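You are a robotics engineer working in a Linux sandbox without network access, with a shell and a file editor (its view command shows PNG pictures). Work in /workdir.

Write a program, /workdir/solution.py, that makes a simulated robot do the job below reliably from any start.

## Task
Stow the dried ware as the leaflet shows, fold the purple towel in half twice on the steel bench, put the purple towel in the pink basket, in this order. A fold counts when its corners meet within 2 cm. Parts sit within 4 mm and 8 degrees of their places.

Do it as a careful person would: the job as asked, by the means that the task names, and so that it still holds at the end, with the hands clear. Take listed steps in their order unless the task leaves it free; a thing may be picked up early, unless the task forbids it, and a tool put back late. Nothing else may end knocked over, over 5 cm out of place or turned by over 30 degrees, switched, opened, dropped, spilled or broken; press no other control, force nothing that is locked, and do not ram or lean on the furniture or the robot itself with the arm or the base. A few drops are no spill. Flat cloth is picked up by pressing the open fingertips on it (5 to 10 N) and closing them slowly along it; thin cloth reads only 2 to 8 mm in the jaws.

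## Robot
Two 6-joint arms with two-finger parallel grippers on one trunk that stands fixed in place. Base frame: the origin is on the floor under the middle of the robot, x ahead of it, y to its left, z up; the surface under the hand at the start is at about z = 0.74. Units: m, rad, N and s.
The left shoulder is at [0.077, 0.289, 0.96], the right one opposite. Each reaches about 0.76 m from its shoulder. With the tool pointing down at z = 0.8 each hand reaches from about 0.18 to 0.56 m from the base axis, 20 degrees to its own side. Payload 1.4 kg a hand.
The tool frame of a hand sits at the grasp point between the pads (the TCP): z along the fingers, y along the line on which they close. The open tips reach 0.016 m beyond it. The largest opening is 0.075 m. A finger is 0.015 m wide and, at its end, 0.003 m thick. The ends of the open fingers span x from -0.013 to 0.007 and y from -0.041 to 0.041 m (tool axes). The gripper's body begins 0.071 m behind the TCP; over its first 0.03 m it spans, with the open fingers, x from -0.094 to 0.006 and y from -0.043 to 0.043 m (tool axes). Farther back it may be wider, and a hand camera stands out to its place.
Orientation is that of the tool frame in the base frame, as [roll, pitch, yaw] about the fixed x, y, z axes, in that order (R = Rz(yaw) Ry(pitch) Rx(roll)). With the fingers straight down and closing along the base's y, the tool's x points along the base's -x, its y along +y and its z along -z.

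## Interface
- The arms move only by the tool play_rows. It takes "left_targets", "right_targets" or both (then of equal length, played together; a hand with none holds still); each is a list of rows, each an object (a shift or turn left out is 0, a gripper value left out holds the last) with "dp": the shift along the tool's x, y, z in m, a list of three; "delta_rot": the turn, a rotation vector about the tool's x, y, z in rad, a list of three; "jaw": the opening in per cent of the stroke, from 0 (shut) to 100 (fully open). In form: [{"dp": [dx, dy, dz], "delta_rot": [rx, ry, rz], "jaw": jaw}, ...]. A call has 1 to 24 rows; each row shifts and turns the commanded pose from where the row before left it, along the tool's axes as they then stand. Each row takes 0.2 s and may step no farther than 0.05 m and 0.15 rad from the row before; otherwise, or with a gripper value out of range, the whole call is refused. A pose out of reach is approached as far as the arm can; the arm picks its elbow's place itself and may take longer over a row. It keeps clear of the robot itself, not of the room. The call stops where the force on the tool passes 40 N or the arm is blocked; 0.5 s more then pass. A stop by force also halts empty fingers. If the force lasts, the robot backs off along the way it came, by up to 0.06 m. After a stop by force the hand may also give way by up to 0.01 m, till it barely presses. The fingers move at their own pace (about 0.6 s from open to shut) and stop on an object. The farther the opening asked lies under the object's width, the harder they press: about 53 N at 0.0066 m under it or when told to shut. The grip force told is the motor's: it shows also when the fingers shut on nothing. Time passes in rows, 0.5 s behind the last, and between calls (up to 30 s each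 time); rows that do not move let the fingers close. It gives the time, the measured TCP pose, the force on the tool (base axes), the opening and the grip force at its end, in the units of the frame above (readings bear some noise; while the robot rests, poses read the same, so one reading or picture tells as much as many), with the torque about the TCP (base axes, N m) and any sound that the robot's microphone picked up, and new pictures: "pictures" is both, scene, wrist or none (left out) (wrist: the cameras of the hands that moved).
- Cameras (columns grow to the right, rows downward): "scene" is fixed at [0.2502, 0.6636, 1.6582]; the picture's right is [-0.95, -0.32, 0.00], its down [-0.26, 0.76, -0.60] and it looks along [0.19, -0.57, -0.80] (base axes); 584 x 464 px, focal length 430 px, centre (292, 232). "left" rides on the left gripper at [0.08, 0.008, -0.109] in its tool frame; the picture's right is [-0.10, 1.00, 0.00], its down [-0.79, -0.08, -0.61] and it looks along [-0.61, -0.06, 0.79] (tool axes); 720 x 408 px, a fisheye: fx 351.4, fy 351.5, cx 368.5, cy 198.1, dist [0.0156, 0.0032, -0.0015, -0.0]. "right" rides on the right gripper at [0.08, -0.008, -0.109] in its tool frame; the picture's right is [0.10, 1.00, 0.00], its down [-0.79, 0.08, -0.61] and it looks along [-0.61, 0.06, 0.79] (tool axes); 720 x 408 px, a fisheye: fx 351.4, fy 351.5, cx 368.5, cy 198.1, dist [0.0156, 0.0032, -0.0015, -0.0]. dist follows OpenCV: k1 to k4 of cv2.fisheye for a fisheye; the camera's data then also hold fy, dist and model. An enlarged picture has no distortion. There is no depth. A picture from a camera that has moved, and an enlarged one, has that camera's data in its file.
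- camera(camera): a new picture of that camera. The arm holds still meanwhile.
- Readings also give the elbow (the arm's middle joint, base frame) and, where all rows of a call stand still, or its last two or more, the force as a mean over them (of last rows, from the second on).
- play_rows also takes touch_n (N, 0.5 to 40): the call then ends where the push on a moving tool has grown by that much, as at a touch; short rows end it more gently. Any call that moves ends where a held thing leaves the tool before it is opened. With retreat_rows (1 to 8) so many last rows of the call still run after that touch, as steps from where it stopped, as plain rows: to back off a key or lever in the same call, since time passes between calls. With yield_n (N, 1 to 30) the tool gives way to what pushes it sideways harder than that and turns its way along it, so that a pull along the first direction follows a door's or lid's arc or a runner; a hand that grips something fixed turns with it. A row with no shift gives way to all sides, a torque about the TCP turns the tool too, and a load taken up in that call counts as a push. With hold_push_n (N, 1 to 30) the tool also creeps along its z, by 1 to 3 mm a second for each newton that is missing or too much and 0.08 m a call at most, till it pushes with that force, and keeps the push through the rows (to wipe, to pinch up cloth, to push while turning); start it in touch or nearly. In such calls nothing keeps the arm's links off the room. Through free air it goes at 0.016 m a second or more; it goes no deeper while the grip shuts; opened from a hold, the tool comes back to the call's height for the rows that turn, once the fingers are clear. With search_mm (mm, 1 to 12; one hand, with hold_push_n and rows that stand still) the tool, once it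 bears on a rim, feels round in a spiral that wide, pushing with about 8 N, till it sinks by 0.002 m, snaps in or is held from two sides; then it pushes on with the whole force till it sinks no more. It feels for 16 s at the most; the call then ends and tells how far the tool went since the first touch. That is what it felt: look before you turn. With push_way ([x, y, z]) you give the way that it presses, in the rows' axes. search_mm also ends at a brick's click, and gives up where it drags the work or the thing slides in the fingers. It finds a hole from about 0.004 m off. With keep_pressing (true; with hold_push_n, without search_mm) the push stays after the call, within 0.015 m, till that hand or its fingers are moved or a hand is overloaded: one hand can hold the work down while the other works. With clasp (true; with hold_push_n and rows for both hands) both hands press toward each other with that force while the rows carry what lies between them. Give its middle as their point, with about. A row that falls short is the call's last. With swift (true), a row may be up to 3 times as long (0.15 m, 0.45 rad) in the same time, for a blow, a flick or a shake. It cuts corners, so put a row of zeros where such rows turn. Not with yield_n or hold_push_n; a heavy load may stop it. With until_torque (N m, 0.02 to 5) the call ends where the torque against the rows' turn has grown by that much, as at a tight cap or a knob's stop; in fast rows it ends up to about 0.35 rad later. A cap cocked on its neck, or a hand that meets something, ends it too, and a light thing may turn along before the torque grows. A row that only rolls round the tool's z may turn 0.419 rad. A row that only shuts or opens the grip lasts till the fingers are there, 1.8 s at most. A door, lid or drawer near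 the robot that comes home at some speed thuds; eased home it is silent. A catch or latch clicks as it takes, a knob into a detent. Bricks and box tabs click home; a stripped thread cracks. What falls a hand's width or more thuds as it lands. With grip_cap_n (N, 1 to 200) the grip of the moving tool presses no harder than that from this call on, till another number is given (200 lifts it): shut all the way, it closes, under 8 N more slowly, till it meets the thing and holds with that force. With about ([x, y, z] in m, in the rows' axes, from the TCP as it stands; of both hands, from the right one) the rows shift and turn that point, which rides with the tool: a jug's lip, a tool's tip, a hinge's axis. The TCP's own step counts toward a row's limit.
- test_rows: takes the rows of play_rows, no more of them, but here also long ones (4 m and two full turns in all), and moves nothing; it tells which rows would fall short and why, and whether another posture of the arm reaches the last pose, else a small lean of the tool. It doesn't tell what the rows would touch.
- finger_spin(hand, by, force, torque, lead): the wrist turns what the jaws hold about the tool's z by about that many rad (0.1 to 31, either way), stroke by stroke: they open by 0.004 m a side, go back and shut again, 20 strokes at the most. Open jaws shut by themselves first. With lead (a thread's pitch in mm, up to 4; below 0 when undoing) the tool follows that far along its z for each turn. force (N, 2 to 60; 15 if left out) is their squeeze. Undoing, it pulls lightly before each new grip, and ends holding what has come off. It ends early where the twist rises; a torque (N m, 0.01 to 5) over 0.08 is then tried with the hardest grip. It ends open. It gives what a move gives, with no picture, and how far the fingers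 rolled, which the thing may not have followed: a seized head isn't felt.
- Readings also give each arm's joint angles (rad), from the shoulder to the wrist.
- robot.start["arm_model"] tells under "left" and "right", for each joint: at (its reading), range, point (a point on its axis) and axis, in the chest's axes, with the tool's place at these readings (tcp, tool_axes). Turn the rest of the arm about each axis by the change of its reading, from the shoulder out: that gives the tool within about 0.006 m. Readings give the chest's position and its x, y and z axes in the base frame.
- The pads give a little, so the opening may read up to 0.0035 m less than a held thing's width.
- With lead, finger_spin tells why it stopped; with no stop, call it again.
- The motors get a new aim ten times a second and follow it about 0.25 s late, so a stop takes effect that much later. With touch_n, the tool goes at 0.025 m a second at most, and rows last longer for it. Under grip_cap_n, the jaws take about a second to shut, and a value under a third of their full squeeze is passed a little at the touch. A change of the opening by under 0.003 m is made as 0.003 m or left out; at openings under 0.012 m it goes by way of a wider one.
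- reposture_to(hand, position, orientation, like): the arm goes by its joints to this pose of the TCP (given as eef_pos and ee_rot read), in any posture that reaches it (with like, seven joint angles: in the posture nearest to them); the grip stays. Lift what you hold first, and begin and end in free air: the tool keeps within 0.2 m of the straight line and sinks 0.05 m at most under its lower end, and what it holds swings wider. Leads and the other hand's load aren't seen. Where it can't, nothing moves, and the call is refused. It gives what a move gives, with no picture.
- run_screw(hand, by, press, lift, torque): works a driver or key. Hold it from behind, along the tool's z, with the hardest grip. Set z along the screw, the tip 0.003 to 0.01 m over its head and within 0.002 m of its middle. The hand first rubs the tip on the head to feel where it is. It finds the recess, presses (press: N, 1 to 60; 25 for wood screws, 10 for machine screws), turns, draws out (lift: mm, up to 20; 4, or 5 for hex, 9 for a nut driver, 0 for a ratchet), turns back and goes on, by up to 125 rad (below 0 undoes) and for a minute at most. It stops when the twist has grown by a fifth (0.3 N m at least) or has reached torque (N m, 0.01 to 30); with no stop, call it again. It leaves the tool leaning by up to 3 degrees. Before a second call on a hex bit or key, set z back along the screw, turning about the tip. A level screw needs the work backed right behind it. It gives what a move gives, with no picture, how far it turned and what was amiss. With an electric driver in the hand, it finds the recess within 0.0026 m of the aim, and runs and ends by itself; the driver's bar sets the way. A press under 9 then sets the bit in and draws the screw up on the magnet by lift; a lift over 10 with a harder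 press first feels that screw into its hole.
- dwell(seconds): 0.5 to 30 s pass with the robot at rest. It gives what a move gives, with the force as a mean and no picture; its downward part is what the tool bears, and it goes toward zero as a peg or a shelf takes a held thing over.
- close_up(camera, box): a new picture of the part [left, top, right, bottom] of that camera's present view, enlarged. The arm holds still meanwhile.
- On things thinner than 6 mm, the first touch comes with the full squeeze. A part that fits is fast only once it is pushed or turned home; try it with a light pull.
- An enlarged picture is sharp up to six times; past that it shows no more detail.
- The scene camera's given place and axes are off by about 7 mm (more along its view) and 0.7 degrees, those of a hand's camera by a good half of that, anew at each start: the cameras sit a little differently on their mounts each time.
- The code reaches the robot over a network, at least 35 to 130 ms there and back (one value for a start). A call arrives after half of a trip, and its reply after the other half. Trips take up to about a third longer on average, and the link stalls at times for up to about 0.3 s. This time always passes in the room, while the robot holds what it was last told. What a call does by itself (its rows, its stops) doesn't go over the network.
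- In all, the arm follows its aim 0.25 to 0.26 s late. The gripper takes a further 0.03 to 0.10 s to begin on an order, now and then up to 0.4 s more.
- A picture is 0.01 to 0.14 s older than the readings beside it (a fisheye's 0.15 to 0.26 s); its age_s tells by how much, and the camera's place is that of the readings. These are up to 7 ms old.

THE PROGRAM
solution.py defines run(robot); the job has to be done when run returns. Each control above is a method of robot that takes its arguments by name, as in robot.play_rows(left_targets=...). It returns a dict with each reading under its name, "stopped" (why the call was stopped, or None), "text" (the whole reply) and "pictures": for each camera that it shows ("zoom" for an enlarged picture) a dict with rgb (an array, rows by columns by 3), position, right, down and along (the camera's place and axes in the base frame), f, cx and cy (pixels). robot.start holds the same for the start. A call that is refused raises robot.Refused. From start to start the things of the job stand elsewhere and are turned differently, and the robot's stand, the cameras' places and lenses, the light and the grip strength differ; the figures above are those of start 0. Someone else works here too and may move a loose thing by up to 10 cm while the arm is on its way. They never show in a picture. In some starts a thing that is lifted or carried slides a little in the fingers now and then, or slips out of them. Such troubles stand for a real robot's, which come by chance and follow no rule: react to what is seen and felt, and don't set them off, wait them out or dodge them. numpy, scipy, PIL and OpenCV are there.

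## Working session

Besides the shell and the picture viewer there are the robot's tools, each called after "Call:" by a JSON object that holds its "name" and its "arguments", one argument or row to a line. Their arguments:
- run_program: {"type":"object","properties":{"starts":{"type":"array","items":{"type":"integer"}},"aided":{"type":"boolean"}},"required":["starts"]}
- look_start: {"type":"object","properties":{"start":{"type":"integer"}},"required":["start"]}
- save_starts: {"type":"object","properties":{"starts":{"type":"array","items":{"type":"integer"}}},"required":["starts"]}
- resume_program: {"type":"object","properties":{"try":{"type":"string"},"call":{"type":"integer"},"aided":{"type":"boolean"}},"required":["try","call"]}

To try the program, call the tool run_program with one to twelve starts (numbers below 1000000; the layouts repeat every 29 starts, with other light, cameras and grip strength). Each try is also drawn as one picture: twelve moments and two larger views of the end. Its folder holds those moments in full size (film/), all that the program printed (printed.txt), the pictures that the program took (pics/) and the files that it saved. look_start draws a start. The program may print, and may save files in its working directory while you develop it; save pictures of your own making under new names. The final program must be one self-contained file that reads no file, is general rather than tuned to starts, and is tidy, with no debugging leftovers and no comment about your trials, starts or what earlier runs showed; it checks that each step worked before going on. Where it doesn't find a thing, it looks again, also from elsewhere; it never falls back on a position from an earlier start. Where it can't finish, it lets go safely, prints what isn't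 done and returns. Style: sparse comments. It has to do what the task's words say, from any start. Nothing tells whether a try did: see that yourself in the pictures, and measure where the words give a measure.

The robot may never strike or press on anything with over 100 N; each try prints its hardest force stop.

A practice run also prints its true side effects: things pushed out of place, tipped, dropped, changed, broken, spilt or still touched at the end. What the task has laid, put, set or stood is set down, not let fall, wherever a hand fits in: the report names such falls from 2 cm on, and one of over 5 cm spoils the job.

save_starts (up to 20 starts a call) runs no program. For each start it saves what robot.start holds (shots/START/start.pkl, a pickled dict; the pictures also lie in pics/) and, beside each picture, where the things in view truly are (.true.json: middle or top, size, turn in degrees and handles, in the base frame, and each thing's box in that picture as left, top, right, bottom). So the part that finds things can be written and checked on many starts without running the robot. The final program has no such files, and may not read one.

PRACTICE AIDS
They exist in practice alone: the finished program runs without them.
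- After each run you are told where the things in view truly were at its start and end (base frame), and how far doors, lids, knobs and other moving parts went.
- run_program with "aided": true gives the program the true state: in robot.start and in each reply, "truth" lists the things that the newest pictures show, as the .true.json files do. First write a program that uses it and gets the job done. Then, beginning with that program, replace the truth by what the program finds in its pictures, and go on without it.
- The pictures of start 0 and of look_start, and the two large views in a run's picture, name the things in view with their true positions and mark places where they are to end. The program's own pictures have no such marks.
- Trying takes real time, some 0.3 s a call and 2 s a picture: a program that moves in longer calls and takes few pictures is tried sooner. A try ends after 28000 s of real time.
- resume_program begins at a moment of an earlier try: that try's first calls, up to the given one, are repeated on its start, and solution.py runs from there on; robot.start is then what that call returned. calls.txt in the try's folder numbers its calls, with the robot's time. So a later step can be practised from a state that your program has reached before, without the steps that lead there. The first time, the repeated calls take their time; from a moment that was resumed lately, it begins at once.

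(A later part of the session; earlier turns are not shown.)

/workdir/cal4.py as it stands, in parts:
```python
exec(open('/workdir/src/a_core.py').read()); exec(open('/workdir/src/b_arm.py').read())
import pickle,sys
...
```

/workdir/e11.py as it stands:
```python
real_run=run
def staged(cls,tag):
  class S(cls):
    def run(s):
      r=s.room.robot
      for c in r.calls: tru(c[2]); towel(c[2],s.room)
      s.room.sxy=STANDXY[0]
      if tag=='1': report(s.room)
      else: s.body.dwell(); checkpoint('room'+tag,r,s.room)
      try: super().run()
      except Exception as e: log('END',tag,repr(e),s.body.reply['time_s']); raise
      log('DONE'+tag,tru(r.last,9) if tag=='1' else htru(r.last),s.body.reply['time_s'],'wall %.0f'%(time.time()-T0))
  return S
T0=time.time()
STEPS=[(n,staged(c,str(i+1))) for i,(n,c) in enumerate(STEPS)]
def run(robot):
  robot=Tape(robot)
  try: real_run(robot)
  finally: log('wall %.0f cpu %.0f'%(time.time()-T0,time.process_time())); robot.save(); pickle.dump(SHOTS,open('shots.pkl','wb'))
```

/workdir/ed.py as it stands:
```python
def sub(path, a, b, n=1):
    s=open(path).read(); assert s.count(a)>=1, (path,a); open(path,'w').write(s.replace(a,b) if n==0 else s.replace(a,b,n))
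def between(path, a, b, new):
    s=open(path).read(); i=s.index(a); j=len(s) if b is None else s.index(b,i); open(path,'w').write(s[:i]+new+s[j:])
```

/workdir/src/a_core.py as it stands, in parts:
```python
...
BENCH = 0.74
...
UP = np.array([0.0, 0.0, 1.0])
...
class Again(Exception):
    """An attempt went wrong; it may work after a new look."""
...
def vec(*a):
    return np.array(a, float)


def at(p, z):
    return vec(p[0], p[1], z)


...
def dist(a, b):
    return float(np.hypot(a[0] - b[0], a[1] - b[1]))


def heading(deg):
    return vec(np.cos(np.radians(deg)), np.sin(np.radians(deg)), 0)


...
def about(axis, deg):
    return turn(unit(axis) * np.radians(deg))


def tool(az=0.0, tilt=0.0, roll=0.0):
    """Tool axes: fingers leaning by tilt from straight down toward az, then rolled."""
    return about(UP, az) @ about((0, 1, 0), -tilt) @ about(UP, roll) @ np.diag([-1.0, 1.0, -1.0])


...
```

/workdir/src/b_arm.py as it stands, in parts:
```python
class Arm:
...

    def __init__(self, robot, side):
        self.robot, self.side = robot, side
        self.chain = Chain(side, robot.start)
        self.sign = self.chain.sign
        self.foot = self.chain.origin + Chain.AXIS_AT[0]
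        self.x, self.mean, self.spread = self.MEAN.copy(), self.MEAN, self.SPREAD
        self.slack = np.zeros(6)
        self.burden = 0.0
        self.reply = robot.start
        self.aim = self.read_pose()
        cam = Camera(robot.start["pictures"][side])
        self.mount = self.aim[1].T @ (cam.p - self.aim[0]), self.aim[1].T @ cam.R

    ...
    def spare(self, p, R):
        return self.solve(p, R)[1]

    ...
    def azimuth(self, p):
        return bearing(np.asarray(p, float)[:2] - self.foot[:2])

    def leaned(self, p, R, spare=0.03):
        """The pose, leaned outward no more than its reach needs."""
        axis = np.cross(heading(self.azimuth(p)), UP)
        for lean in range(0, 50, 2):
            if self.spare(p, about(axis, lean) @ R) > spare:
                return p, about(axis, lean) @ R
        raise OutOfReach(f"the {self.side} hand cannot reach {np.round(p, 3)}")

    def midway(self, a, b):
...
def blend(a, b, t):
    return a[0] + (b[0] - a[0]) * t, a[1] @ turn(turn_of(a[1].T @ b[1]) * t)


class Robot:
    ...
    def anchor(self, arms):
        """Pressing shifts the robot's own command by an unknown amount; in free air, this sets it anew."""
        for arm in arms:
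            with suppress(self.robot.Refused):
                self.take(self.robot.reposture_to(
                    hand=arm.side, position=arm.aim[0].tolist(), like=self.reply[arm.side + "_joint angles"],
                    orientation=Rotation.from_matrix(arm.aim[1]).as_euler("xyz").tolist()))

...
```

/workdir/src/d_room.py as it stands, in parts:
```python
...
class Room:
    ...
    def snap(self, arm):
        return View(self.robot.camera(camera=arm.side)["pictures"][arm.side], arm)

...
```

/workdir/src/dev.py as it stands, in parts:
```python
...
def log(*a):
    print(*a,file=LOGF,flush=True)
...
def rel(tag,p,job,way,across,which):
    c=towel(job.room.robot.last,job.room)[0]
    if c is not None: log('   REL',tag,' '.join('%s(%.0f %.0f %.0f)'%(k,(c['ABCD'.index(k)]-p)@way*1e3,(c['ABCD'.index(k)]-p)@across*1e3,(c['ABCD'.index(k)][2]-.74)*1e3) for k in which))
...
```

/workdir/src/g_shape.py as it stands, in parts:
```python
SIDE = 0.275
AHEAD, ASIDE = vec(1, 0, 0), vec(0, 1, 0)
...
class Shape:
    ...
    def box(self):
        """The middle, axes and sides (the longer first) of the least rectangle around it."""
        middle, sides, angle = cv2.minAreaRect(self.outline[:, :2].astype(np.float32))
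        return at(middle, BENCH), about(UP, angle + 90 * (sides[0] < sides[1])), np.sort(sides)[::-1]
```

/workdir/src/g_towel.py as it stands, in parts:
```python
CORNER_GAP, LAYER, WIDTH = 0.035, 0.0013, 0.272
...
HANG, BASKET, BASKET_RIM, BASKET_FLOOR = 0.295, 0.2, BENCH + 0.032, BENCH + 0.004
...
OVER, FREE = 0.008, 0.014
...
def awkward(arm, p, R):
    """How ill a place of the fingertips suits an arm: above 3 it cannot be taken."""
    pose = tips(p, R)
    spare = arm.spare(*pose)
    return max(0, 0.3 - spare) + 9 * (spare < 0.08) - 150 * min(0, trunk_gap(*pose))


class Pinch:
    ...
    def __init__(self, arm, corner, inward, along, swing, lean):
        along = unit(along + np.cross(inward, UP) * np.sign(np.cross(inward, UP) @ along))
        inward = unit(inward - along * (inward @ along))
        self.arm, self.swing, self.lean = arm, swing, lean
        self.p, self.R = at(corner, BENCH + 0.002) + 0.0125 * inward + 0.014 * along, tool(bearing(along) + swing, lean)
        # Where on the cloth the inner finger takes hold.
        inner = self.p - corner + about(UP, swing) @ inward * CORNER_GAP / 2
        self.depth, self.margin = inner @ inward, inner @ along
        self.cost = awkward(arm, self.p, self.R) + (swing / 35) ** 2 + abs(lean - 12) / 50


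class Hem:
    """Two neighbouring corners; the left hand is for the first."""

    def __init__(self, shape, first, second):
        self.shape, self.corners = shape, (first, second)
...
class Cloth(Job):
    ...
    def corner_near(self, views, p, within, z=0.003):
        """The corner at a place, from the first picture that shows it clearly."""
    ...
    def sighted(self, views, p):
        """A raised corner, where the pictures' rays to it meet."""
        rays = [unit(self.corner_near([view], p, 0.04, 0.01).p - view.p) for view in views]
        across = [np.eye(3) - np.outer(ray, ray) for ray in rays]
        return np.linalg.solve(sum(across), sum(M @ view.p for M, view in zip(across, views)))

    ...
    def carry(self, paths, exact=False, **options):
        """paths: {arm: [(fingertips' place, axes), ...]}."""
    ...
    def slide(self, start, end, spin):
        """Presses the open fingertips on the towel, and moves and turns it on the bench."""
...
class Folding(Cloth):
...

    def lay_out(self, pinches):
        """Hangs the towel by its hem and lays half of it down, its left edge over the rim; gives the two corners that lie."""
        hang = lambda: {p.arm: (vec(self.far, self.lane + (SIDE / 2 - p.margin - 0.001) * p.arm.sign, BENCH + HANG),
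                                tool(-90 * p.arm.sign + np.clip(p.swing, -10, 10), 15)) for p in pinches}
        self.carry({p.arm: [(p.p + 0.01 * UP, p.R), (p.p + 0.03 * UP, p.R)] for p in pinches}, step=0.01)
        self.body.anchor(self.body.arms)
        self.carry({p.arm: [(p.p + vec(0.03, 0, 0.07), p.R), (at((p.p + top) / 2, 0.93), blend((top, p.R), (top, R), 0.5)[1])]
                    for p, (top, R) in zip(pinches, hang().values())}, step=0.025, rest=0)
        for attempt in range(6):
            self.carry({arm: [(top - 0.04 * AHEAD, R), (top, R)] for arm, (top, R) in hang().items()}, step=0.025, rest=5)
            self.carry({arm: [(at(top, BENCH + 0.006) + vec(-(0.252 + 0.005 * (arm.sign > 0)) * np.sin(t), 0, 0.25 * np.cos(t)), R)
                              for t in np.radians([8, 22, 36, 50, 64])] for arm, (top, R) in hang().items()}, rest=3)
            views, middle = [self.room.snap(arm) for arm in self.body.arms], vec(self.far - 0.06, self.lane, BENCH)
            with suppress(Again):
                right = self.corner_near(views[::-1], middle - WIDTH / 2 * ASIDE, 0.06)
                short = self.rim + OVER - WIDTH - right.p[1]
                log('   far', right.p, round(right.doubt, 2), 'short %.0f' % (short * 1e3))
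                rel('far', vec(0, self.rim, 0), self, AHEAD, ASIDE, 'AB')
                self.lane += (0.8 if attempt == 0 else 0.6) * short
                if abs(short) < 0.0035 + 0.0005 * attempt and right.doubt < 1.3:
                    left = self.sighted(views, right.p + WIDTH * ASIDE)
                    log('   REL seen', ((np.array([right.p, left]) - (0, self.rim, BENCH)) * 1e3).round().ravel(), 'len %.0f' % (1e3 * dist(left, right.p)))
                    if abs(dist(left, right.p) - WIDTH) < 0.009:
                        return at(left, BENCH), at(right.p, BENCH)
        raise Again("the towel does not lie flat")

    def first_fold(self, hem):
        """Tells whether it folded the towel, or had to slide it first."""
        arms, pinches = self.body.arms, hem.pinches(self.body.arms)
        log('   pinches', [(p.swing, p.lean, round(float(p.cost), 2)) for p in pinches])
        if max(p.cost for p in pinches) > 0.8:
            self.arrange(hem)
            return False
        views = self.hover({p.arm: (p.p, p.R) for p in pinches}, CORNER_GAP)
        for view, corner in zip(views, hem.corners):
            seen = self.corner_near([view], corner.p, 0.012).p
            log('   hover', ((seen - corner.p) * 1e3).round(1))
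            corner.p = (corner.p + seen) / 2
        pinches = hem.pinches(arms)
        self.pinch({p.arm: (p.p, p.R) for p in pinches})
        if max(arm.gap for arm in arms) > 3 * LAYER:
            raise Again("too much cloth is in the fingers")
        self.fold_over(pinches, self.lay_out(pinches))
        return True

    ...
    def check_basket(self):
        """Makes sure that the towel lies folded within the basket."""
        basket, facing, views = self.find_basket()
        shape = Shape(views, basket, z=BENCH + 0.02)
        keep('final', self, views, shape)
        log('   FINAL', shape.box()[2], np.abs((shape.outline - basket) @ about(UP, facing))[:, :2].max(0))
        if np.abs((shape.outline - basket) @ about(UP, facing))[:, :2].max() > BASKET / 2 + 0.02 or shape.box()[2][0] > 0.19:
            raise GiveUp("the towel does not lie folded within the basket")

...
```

```bash
cd /workdir && python3 - <<'E'
from ed import sub, between
between('src/b_arm.py','''    def leaned(self''','''        raise OutOfReach''','''    def leaned(self, p, R, spare=0.03):
        """The pose, leaned outward and rolled no more than its reach needs."""
        axis = np.cross(heading(self.azimuth(p)), UP)
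        for lean, roll in self.GIVE:
            axes = about(axis, lean) @ R @ about(UP, roll)
            if self.spare(p, axes) > spare:
                return p, axes
''')
sub('src/b_arm.py','''
    def __init__(self, robot, side):
        self.robot, self.side''','''    GIVE = sorted(product(range(0, 50, 2), range(-15, 16, 5)), key=lambda give: give[0] + 2.1 * abs(give[1]))

    def __init__(self, robot, side):
        self.robot, self.side''')
between('src/g_towel.py','''    def lay_out(self, pinches):''','''    def first_fold''','''    def lay_half(self, pinches, aside=0.0, step=0.02):
        """Hangs the towel free, and lays its lower half down."""
        tops = {p.arm: p.hung(vec(self.far, self.lane + aside, BENCH + HANG)) for p in pinches}
        self.carry({arm: [(top - 0.04 * AHEAD, R), (top, R)] for arm, (top, R) in tops.items()}, step=0.025, rest=5)
        self.carry({arm: [(at(top, BENCH + 0.006) + vec(-(0.252 + 0.005 * (arm.sign > 0)) * np.sin(t), 0, 0.25 * np.cos(t)), R)
                          for t in np.radians([8, 22, 36, 50, 64])] for arm, (top, R) in tops.items()}, step=step, rest=3)

    def lay_out(self, pinches):
        """Lifts the towel by its hem and lays half of it down, its left edge over the rim; gives the two corners that lie."""
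        tops, flat = [p.hung(vec(self.far, self.lane, BENCH + HANG)) for p in pinches], True
        self.carry({p.arm: [(p.p + 0.01 * UP, p.R), (p.p + 0.03 * UP, p.R)] for p in pinches}, step=0.01)
        self.body.anchor(self.body.arms)
        self.carry({p.arm: [(p.p + vec(0.03, 0, 0.07), p.R), (at((p.p + top) / 2, 0.93), blend((top, p.R), (top, R), 0.5)[1])]
                    for p, (top, R) in zip(pinches, tops)}, step=0.025, rest=0)
        for attempt in range(8):
            if not flat:
                # A corner that has caught on the rim keeps its crease till it has lain flat, beside the rim or beyond it.
                self.lay_half(pinches, (0.026, -0.028)[attempt % 2])
            self.lay_half(pinches, step=0.02 if flat else 0.045)
            views, middle = [self.room.snap(arm) for arm in self.body.arms], vec(self.far - 0.06, self.lane, BENCH)
            flat = False
            with suppress(Again):
                right = self.corner_near(views[::-1], middle - WIDTH / 2 * ASIDE, 0.06)
                short = self.rim + OVER - WIDTH - right.p[1]
                log('   far', right.p, round(right.doubt, 2), 'short %.0f' % (short * 1e3))
                rel('far', vec(0, self.rim, 0), self, AHEAD, ASIDE, 'AB')
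                self.lane += (0.8 if attempt == 0 else 0.6) * short
                left = self.sighted(views, right.p + WIDTH * ASIDE)
                log('   REL seen', ((np.array([right.p, left]) - (0, self.rim, BENCH)) * 1e3).round().ravel(), 'len %.0f' % (1e3 * dist(left, right.p)))
                flat = right.doubt < 1.3 and abs(dist(left, right.p) - WIDTH) < 0.009
                if flat and abs(short) < 0.0035 + 0.001 * attempt:
                    return at(left, BENCH), at(right.p, BENCH)
        raise Again("the towel does not lie flat")

''')
sub('src/g_towel.py','''        self.cost = awkward(arm, self.p, self.R) + (swing / 35) ** 2 + abs(lean - 12) / 50
''','''        self.cost = awkward(arm, self.p, self.R) + (swing / 35) ** 2 + abs(lean - 12) / 50

    def hung(self, middle):
        """The fingertips' place and axes that hold the hem taut about a middle."""
        sign = self.arm.sign
        return middle + (SIDE / 2 - self.margin - 0.001) * sign * ASIDE, tool(np.clip(self.swing, -10, 10) - 90 * sign, 15)
''')
sub('src/g_towel.py','''.max() > BASKET / 2 + 0.02 or shape.box()[2][0] > 0.19:''','''.max() > BASKET / 2 - 0.006 or shape.box()[2][0] > 0.17:''')
sub('src/g_towel.py','''                else:
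                    break
''','''                else:
                    self.slide(shape.middle, vec(self.far - 0.13, self.lane - 0.02, BENCH), 30)
''')
E
grep -h "AGAIN\|END" runs/083_*/log.txt | sed 's/[0-9.]\+/N/g' | sort | uniq -c | sort -rn | head -20; cat src/f_ladles.py
```

```text
     22    AGAIN out of reach
      7    AGAIN the right hand cannot reach [ N -N  N]
      4    AGAIN it is not where it was
      3 END N GiveUp('the towel could not be folded') N
      3    AGAIN stopped in row N (right hand): the held thing left the tool; the commanded pose is now the measured one
      2    AGAIN stopped in row N (left hand): the held thing left the tool; the commanded pose is now the measured one
      2    AGAIN it was moved
      1 END N GiveUp('a large basin could not be stacked') N
      1 END N GiveUp('a bowl could not be stacked') N
      1    AGAIN too much cloth is in the fingers
      1    AGAIN the towel does not lie flat
      1    AGAIN the right hand cannot reach [ N  -N  N ]


LYING, PROPPED = vec(0.003, 0.003, 0.0012, 0.03, 0.01, 0.02), vec(0.005, 0.005, 0.006, 0.15, 0.06, 0.03)
# How far in front of the rail's axis a handle belongs, and how far under the peg its hole's middle then lies.
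FROM_RAIL, HOLE_PLAY = 0.0343, 0.0058
LADLE_MASS = 0.07


def middle_of(ladle):
    return ladle.point(0.09, 0, 0.01)


def fit_ladle(view, p, R, others):
    """A lying ladle, fitted from a first guess; and how clearly it shows."""
    fits = []
    for spread, first in ((LYING, 1500), (PROPPED, 4000)):
        ladle = Thing(LADLE, p, R, spread, (p + 0.09 * R[:, 0], R))
        ladle.landmark = False
        fits.append((view.polish(ladle, others, first) - 0.04 * len(fits), ladle))
        if fits[0][0] > CLEAR[LADLE] + 0.05:
            break
    return max(fits, key=lambda f: f[0])


def find_ladles(view, around, span, others=()):
    """The ladles that lie face up within span of a place: first their cups, then the way their handles point."""
    probe, found = Thing(CUP, at(around, TRAY_FLOOR)), []
    trials = grid((span, 0.005), (span, 0.005))
    trials = trials[view.sees(view.project(probe.p + CUP_AT + trials[:, :3]), -20)]
    trials = (trials[:, None] + np.arange(6)[:, None] * vec(0, 0, 0, 0, 0, np.pi / 3)).reshape(-1, 6)
    score = view.votes(probe, trials, 3, 32, 0.6) if len(trials) else vec(0)
    turns = grid((0.004, 0.004), (0.004, 0.004), None, None, None, (np.pi, 0.015))
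    for _ in range(10):
        if score.max() < 0.35:
            break
        cup = trials[score.argmax(), :3]
        score[np.linalg.norm(trials[:, :3] - cup, axis=1) < 0.015] = 0
        best = turns[view.votes(Thing(LADLE, probe.p + cup), turns, 3, 80, 0.7).argmax()]
        clear, ladle = fit_ladle(view, probe.p + cup + best[:3], turn(best[3:]), others)
        found.append((clear * min(1, len(view.visible(ladle, others)) / len(ladle.outline) / 0.7), ladle))
        if found[-1][0] > CLEAR[LADLE]:
            score[np.linalg.norm(probe.p + trials[:, :3] - at(ladle.p, TRAY_FLOOR), axis=1) < 0.045] = 0
    found.sort(key=lambda f: -f[0])
    log('   ladles', np.round([f[0] for f in found], 2))
    found = [ladle for clear, ladle in found if clear > CLEAR[LADLE]]
    return [a for i, a in enumerate(found) if all(min(dist(a.p, b.p), 2 * dist(middle_of(a), middle_of(b))) > 0.05 for b in found[:i])]


def cup_pose(ladle, azimuth, side, slope, lean):
    """The hand's pose for a pinch on the rim of a ladle's cup."""
    square = tool(azimuth + 180, slope, 90 * side)
    R = square @ about((0, 1, 0), lean)
    p = (CUP_RADIUS - 0.0005) * heading(azimuth) + 0.011 * square[:, 2] - TIP * R[:, 2] + 0.002 * R[:, 0]
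    return ladle.point(*(CUP_AT + CUP_AXES @ p)), ladle.R @ CUP_AXES @ R


def handle_pose(ladle, lean):
    """The hand's pose for a grip on the handle's edges, by the hole, with the tips on the support."""
    R = about(UP, bearing(ladle.R[:, 0])) @ HANDLE_AXES @ tool(0, -lean)
    return ladle.point(HOLE[0] - 0.024, 0, 0) - TIP * R[:, 2], R


class Hanging(Job):
    """Hangs the ladles: each is fetched by its cup, laid down nearer and taken again by its handle."""

    def __init__(self, room):
        super().__init__(room)
        self.arm = self.nearest_arm(room.stand.point(*PEGS[1][1]))
        self.last_seen = None

    def scan(self, place, aside):
        """The ladles at and around a place; they replace those that were taken to lie there."""
        room, view = self.room, self.view_of(self.arm, at(place, BENCH + 0.01), aside, 0.29)
        found = find_ladles(view, place, 0.2, room.things) if view else []
        for old in room.all_of(LADLE):
            if dist(middle_of(old), place) < 0.03 or any(dist(old.p, new.p) < 0.05 for new in found):
                room.forget(old)
        room.things += found
        return sorted(found, key=lambda ladle: dist(middle_of(ladle), self.arm.foot))

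    def seek(self):
        """Yields loose ladles: from where one was last, then from everywhere."""
        stand = self.room.stand
        known = [self.last_seen] if self.last_seen is not None else []
        known += sorted(map(middle_of, self.room.all_of(LADLE)), key=lambda p: dist(p, self.arm.foot))
        sweep = [stand.point(x, y, 0) for y in (-0.53, -0.72, -0.33, -0.13) for x in (0.04, -0.13, -0.3)]
        sweep.sort(key=lambda p: dist(p, known[0]) if known else 0)
        for place, aside in [*[(p, aside) for p in known for aside in (0, 30)], *[(p, 0) for p in sweep]]:
            yield from self.scan(place, aside)

    def recheck(self, ladle):
        """The ladle as a picture from close by shows it."""
        clear, seen = fit_ladle(self.room.look(self.arm), ladle.p, ladle.R, self.room.things)
        log('   recheck %.2f' % clear, ((seen.p - ladle.p) * 1e3).round(1), 'tilt %.1f' % seen.tilt, lerr(self.room.robot.last, seen))
        self.room.forget(ladle)
        if clear < CLEAR[LADLE]:
            raise Again("it is not where it was")
        return seen

    def handle_plan(self, ladle):
        """The cost of the best grip on the handle, and the tool's lean in it."""
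        if ladle.tilt > 6:
            return 9.0, 0
        poses = {lean: handle_pose(ladle, lean) for lean in (0, 10, 20, -10)}
        return min((self.ease(self.arm, p + 0.01 * UP, R, 0.04, [ladle], 0.06, 0.1) + abs(lean) / 100, lean)
                   for lean, (p, R) in poses.items())

    def landings(self, ladle):
        """Flat free places from which a ladle can be taken by its handle, with their cost."""
        room, out = self.room, []
        for radius in (0.37, 0.41, 0.45):
            for azimuth in range(-60, 61, 10):
                for aside in (-100, -85, -70, -55, 55, 70, 85, 100):
                    R = about(UP, azimuth + aside)
                    p = at(self.arm.foot + radius * heading(azimuth) - 0.09 * R[:, 0], 0)
                    points = [p + x * R[:, 0] for x in (0, 0.1, 0.2)]
                    heights = {room.ground(q, 0.03) for q in points}
                    if len(heights) == 1 and None not in heights and p[0] > 0.25 and all(
                            dist(q, t.p) > t.kind.radius + 0.08 for q in points for t in room.things if t.kind.radius and t is not ladle):
                        laid = Thing(LADLE, at(p, heights.pop()), R)
                        cost = self.handle_plan(laid)[0] + dist(middle_of(laid), middle_of(ladle))
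                        out.append((cost + abs(wrap(azimuth + aside - bearing(ladle.R[:, 0]))) / 200, laid))
        return sorted([o for o in out if o[0] < 5], key=lambda o: o[0])

    def cup_plan(self, ladle):
        """The pinch on the cup, and where to lay the ladle with it; None if there is none."""
        arm, landings = self.arm, self.landings(ladle)[:25]
        pinches = [(a, side, slope, lean) for a in (-105, -90, -75, -60, 60, 75, 90, 105, -135, 135, 180) for side in (1, -1)
                   for slope in (35, 45, 55) for lean in (-20, 0, 20)]
        costs = [self.ease(arm, *cup_pose(ladle, *c), 0.014, [ladle], 0.05) + abs(abs(c[0]) - 75) / 200 + c[2] / 80 for c in pinches]
        for cost, pinch in sorted(zip(costs, pinches)):
            plans = [(c + self.ease(arm, *cup_pose(laid, *pinch), 0.014, [ladle], 0.05), laid) for c, laid in landings if cost < 5]
            if plans and min(plans, key=lambda p: p[0])[0] < 5:
                return pinch, min(plans, key=lambda p: p[0])[1]
        return None

    def fetch(self, ladle, pinch, laid):
        """Lays a ladle down nearer."""
        arm, body = self.arm, self.body
        log('fetch', pinch, laid.p, round(bearing(laid.R[:, 0])), body.reply['time_s'])
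        p, R = cup_pose(ladle, *pinch)
        self.travel(arm, p - 0.03 * R[:, 2] + 0.015 * UP, R, 0.85, jaw=AJAR, rest=3)
        ladle = self.recheck(ladle)
        p, R = cup_pose(ladle, *pinch)
        body.go(arm, p - 0.018 * R[:, 2], R, step=0.015, jaw=0.02, rest=1)
        body.trim(arm, p - 0.018 * R[:, 2], R, 0.002, 1)
        body.shift(arm, 0.018 * R[:, 2], step=0.008, rest=1)
        body.trim(arm, p, R, 0.0015, 2)
        p, R = arm.pose
        body.grip([arm], 0.008, 2)
        body.grip([arm], 0)
        arm.burden = LADLE_MASS
        body.shift(arm, 0.035 * UP, step=0.012)
        log('   lifted', arm.gap, ltru(body.reply, ladle.p))
        if arm.gap < 0.0008:
            raise Again("it is not in the hand")
        spin = laid.R @ ladle.R.T
        p, R = laid.p + spin @ (p - ladle.p), spin @ R
        body.go(arm, p + 0.035 * UP, R, step=0.025, angle=0.08)
        body.go(arm, p + 0.002 * UP, R, step=0.01, rest=1)
        log('   laid', arm.gap, arm.force, ltru(body.reply, laid.p))
        body.grip([arm], 0.016, 2)
        arm.burden, self.last_seen = 0, middle_of(laid)
        body.move({arm: [(p - 0.025 * R[:, 2] + 0.003 * UP, R), (p - 0.03 * R[:, 2] + 0.04 * UP, R)]}, step=0.012)

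    def take(self, ladle, lean):
        """Grips a lying ladle by its handle and lifts it."""
        arm, body = self.arm, self.body
        log('take', lean, body.reply['time_s'])
        p, R = handle_pose(ladle, lean)
        self.travel(arm, p + 0.05 * UP, R, 0.85, jaw=0.045, rest=3)
        ladle = self.recheck(ladle)
        p, R = handle_pose(ladle, lean)
        body.go(arm, p + 0.012 * UP, R, step=0.015, jaw=0.036, rest=1)
        body.trim(arm, p + 0.012 * UP, R, 0.001, 2)
        body.shift(arm, -0.016 * UP, step=0.005, rest=2)
        log('   down', ((arm.p - p) * 1e3).round(1), arm.force)
        body.grip([arm], 0.022, 3)
        body.grip([arm], 0)
        arm.burden = LADLE_MASS
        held = LADLE, R.T @ (ladle.p - p) + vec(R[:, 0] @ (p - arm.p), 0, 0), R.T @ ladle.R
        body.shift(arm, 0.025 * UP, step=0.008, rest=3)
        if arm.gap < 0.015:
            raise Again("it is not gripped by its edges")
        return self.in_hand(arm, self.room.snap(arm), held)

    def on_peg(self, peg, forward=FROM_RAIL, drop=HOLE_PLAY):
        """A ladle that hangs plumb, so far in front of the rail, with its hole so far under the peg's line."""
        stand, (root, tip) = self.room.stand, PEGS[peg]
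        R = stand.R @ about((0, 1, 0), -90) @ HANDLE_AXES.T
        hole = stand.point(*(root + (tip - root) * forward / (root - tip)[0])) - drop * UP
        return Thing(LADLE, hole - R @ HOLE, R, vec(0.005, 0.0015, 0.0008, 0.015, 0.015, 0.08), (hole, stand.R))

    def holding(self, held, ladle):
        R = ladle.R @ held[2].T
        return ladle.p - R @ held[1], R

    def look_at_rack(self):
        for doubt in (0.015, 0.025, 0.05):
            view = self.room.take_in(self.room.snap(self.arm), doubt)
            log('   rack', ''.join(t.kind.name[0] for t in view.marks), np.round(view.agreement(self.room.stand), 2), np.degrees(view.x).round(2))
            if self.room.stand in view.marks:
                return view
        raise Again("the rack is not seen")

    def face(self, peg, back=0.07, tilt=90, doubt=0.0):
        """Brings the open hand before a peg, and looks."""
        stand = self.room.stand
        self.park(self.other(self.arm))
        self.travel(self.arm, stand.point(*(PEGS[peg][1] - vec(back, 0, 0.012))), stand.R @ tool(0, tilt), 0.88, jaw=OPEN, rest=3)
        return self.room.take_in(self.room.snap(self.arm), doubt) if doubt else self.look_at_rack()

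    def measure(self, peg, view):
        """How far in front of the rail a ladle hangs on a peg; None if there is none."""
        fits = []
        for forward in (FROM_RAIL, 0.02, 0.046):
            ladle = self.on_peg(peg, forward)
            fits.append((view.polish(ladle, first=3000) - 0.02 * (forward != FROM_RAIL), forward - ladle.x[0]))
        clear, forward = max(fits)
        log('   peg', peg, np.round(fits, 4).tolist(), 'x %.1f' % (75 - 1e3 * forward), htru(self.room.robot.last))
        return forward if clear > CLEAR[LADLE] else None

    def swing(self, held, first, last):
        """The hand's way that carries a ladle from one pose to another, its cup in a straight line."""
        return [self.holding(held, Thing(LADLE, *blend((first.p, first.R), (last.p, last.R), t))) for t in np.linspace(0, 1, 6)]

    def thread(self, held, peg):
        """Puts the hole over the peg's end; gives the grip as it then is, or None if the handle met the peg."""
        arm, body = self.arm, self.body
        body.go(arm, *self.holding(held, self.on_peg(peg, 0.068, 0)), step=0.015, rest=3)
        for _ in range(3):
            held = self.in_hand(arm, self.look_at_rack(), held)
            p, R = self.holding(held, self.on_peg(peg, 0.064, 0))
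            close = np.linalg.norm(arm.p - p) < 0.002
            body.trim(arm, p, R, 0.0007, 3)
            if close:
                break
            body.dwell()
        log('   before', ((arm.p - p) * 1e3).round(1), arm.force, htru(body.reply))
        p, R = self.holding(held, self.on_peg(peg, 0.046, 0))
        if body.shift(arm, p - arm.p, step=0.004, rest=3, touch_n=9):
            return None
        now = self.in_hand(arm, self.room.snap(arm), held)
        short = np.linalg.norm(self.carried(arm, now).point(*HOLE) - self.on_peg(peg, 0.046, 0).origin)
        log('   in', ((arm.p - p) * 1e3).round(1), 'short %.1f' % (1e3 * short), arm.force, htru(body.reply))
        return now if short < 0.0065 else None

    def release(self, held, peg):
        """Brings a ladle along its peg to its place, lowers it and lets go."""
        arm, body = self.arm, self.body
        for drop in (0.001, HOLE_PLAY - 0.0005):
            p, R = self.holding(held, self.on_peg(peg, FROM_RAIL, drop))
            body.shift(arm, p - arm.p, step=0.004, rest=1)
        body.trim(arm, p, R, 0.001, 2)
        body.grip([arm], 0.04, 4)
        arm.burden = 0
        log('   open', ((arm.p - p) * 1e3).round(1), arm.force, htru(body.reply))
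        body.shift(arm, -0.05 * R[:, 2], step=0.015)

    def hang(self, ladle, lean, peg):
        arm, body = self.arm, self.body
        held = self.take(ladle, lean)
        low, high = Thing(LADLE, at(ladle.p, BENCH + 0.04), ladle.R), self.on_peg(peg, 0.11, -0.015)
        body.move({arm: self.swing(held, low, high)}, step=0.025, angle=0.08)
        for _ in range(3):
            with suppress(Again):
                if threaded := self.thread(held, peg):
                    return self.release(threaded, peg)
            if arm.gap < 0.01:
                raise Again("it has slipped out")
        body.move({arm: [*self.swing(held, high, low), self.holding(held, ladle)]}, step=0.02, angle=0.08)
        raise Again("it does not go on the peg")

    def shift_along(self, peg, forward):
        """Takes hold of a hung ladle again and brings it to its place."""
        arm, body, flat = self.arm, self.body, Thing(LADLE, np.zeros(3))
        p, R = handle_pose(flat, 0)
        held = LADLE, -R.T @ (p - 0.003 * UP), R.T
        p, R = self.holding(held, self.on_peg(peg, forward))
        body.move({arm: [(p - 0.04 * R[:, 2], R), (p, R)]}, step=0.015, jaw=0.04, rest=1)
        body.trim(arm, p, R, 0.001, 2)
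        body.grip([arm], 0, 5)
        arm.burden = LADLE_MASS
        body.shift(arm, 0.004 * UP, rest=1)
        self.release(held, peg)

    def put_back(self):
        """After a mishap: lowers a ladle that lies in the fingers, lets go and backs out."""
        arm = self.arm
        if arm.burden:
            self.last_seen = at(arm.p + 0.1 * arm.R[:, 0] * (arm.gap > 0.01 or arm.p[2] > 0.83), BENCH)
            if arm.gap > 0.0008 and arm.p[2] < 0.83:
                with suppress(Again):
                    self.body.shift(arm, (BENCH + 0.02 - arm.p[2]) * UP, step=0.005, touch_n=8)
        self.withdraw(arm)

    def bring_one(self, peg):
        """One attempt to hang a ladle, or to bring one nearer; tells whether it was brought to the peg."""
        for ladle in self.seek():
            cost, lean = self.handle_plan(ladle)
            self.last_seen = middle_of(ladle)
            if cost < 5:
                self.hang(ladle, lean, peg)
                self.last_seen = None
                return True
            if plan := self.cup_plan(ladle):
                self.fetch(ladle, *plan)
                return False
        raise GiveUp("no ladle was found within reach")

    def fill(self, peg, may_hang):
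        """Sees to it that a ladle hangs at its place on a peg."""
        shifts = 0
        for _ in range(2 * TRIES):
            try:
                forward = (self.measure(peg, self.face(peg)) or self.measure(peg, self.face(peg, 0.05))) if may_hang else None
                if forward is None:
                    may_hang = self.bring_one(peg)
                elif abs(forward - FROM_RAIL) < 0.0025 or shifts == 3:
                    return
                else:
                    shifts += 1
                    self.shift_along(peg, forward)
            except Again as why:
                log('   AGAIN', why)
                may_hang = may_hang or self.arm.p[2] > 0.95
                self.put_back()
        raise GiveUp("a ladle could not be hung")

    def run(self):
        for peg, back, tilt, doubt in ((1, 0.1, 70, 0.05), (0, 0.04, 90, 0.04), (2, 0.05, 90, 0.02)):
            self.face(peg, back, tilt, doubt)
        self.body.shift(self.arm, -0.08 * self.arm.R[:, 2])
        for peg in range(LADLES):
            self.fill(peg, False)
        for peg in reversed(range(LADLES - 1)):
            self.fill(peg, True)
        self.body.shift(self.arm, -0.04 * self.arm.R[:, 2])
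        self.park(self.arm)
```

```bash
cd /workdir && ls && cat mk.sh && ./mk.sh e11.py && python3 strip.py /tmp/x.py && wc -l /tmp/x.py solution.py src/*.py
```

```text
__pycache__
basin_cases.pkl
basin_views.pkl
cal1.py
cal2.py
cal3.py
cal4.py
cals.pkl
crop.py
e.py
e1.py
e10.py
e11.py
e12.py
e2.py
e3.py
e4.py
e5.py
e5lib.py
e6.py
e6_R2.py
e7.py
e8.py
e9.py
ed.py
fin.py
final_083.py
kin.py
l2.sh
l3.sh
l4.sh
lad.py
ladle.npy
last.sh
m6.sh
mk.sh
mkroom.py
mont.py
off.py
old_g_towel.py
old_g_towel_066.py
old_g_towel_068.py
old_g_towel_074.py
old_g_towel_082.py
old_g_towel_R1.py
old_g_towel_arch.py
old_g_towel_arch2.py
old_g_towel_hook.py
oor.pkl
pics
runs
shots
solution.py
src
start0
strip.py
t1.py
t10.py
t11.py
t11b.py
t12.py
t13.py
t14.py
t15.py
t16.py
t17.py
t18.py
t19.py
t2.py
t2.sh
t20.py
t21.py
t22.py
t23.py
t24.py
t25.py
t26.py
t27.py
t28.py
t29.py
t3.py
t3.sh
t30.py
t31.py
t32.py
t33.py
t34.py
t35.py
t36.py
t37.py
t38.py
t39.py
t4.py
t40.py
t41.py
t42.py
t43.py
t44.py
t45.py
t46.py
t47.py
t48.py
t49.py
t5.py
t50.py
t51.py
t52.py
t53.py
t54.py
t55.py
t56.py
t57.py
t58.py
t59.py
t6.py
t7.py
t8.py
t9.py
tl.sh
tune.py
v
v009_0.pkl
v009_1.pkl
v009_21.pkl
v009_3.pkl
var
#!/bin/bash
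# dev build: core + dev helpers + e.py
cat src/[a-h]_*.py src/dev.py ${1:-e.py} > solution.py; python3 -m py_compile solution.py
undefined set() unused set() 2386 lines, longest 140
  2385 /tmp/x.py
  2618 solution.py
   181 src/a_core.py
   201 src/b_arm.py
   443 src/c_sight.py
   248 src/d_room.py
   150 src/dev.py
   431 src/e_ware.py
   339 src/f_ladles.py
    74 src/g_shape.py
   496 src/g_towel.py
    36 src/h_main.py
    55 src/x0.py
  7657 total
```

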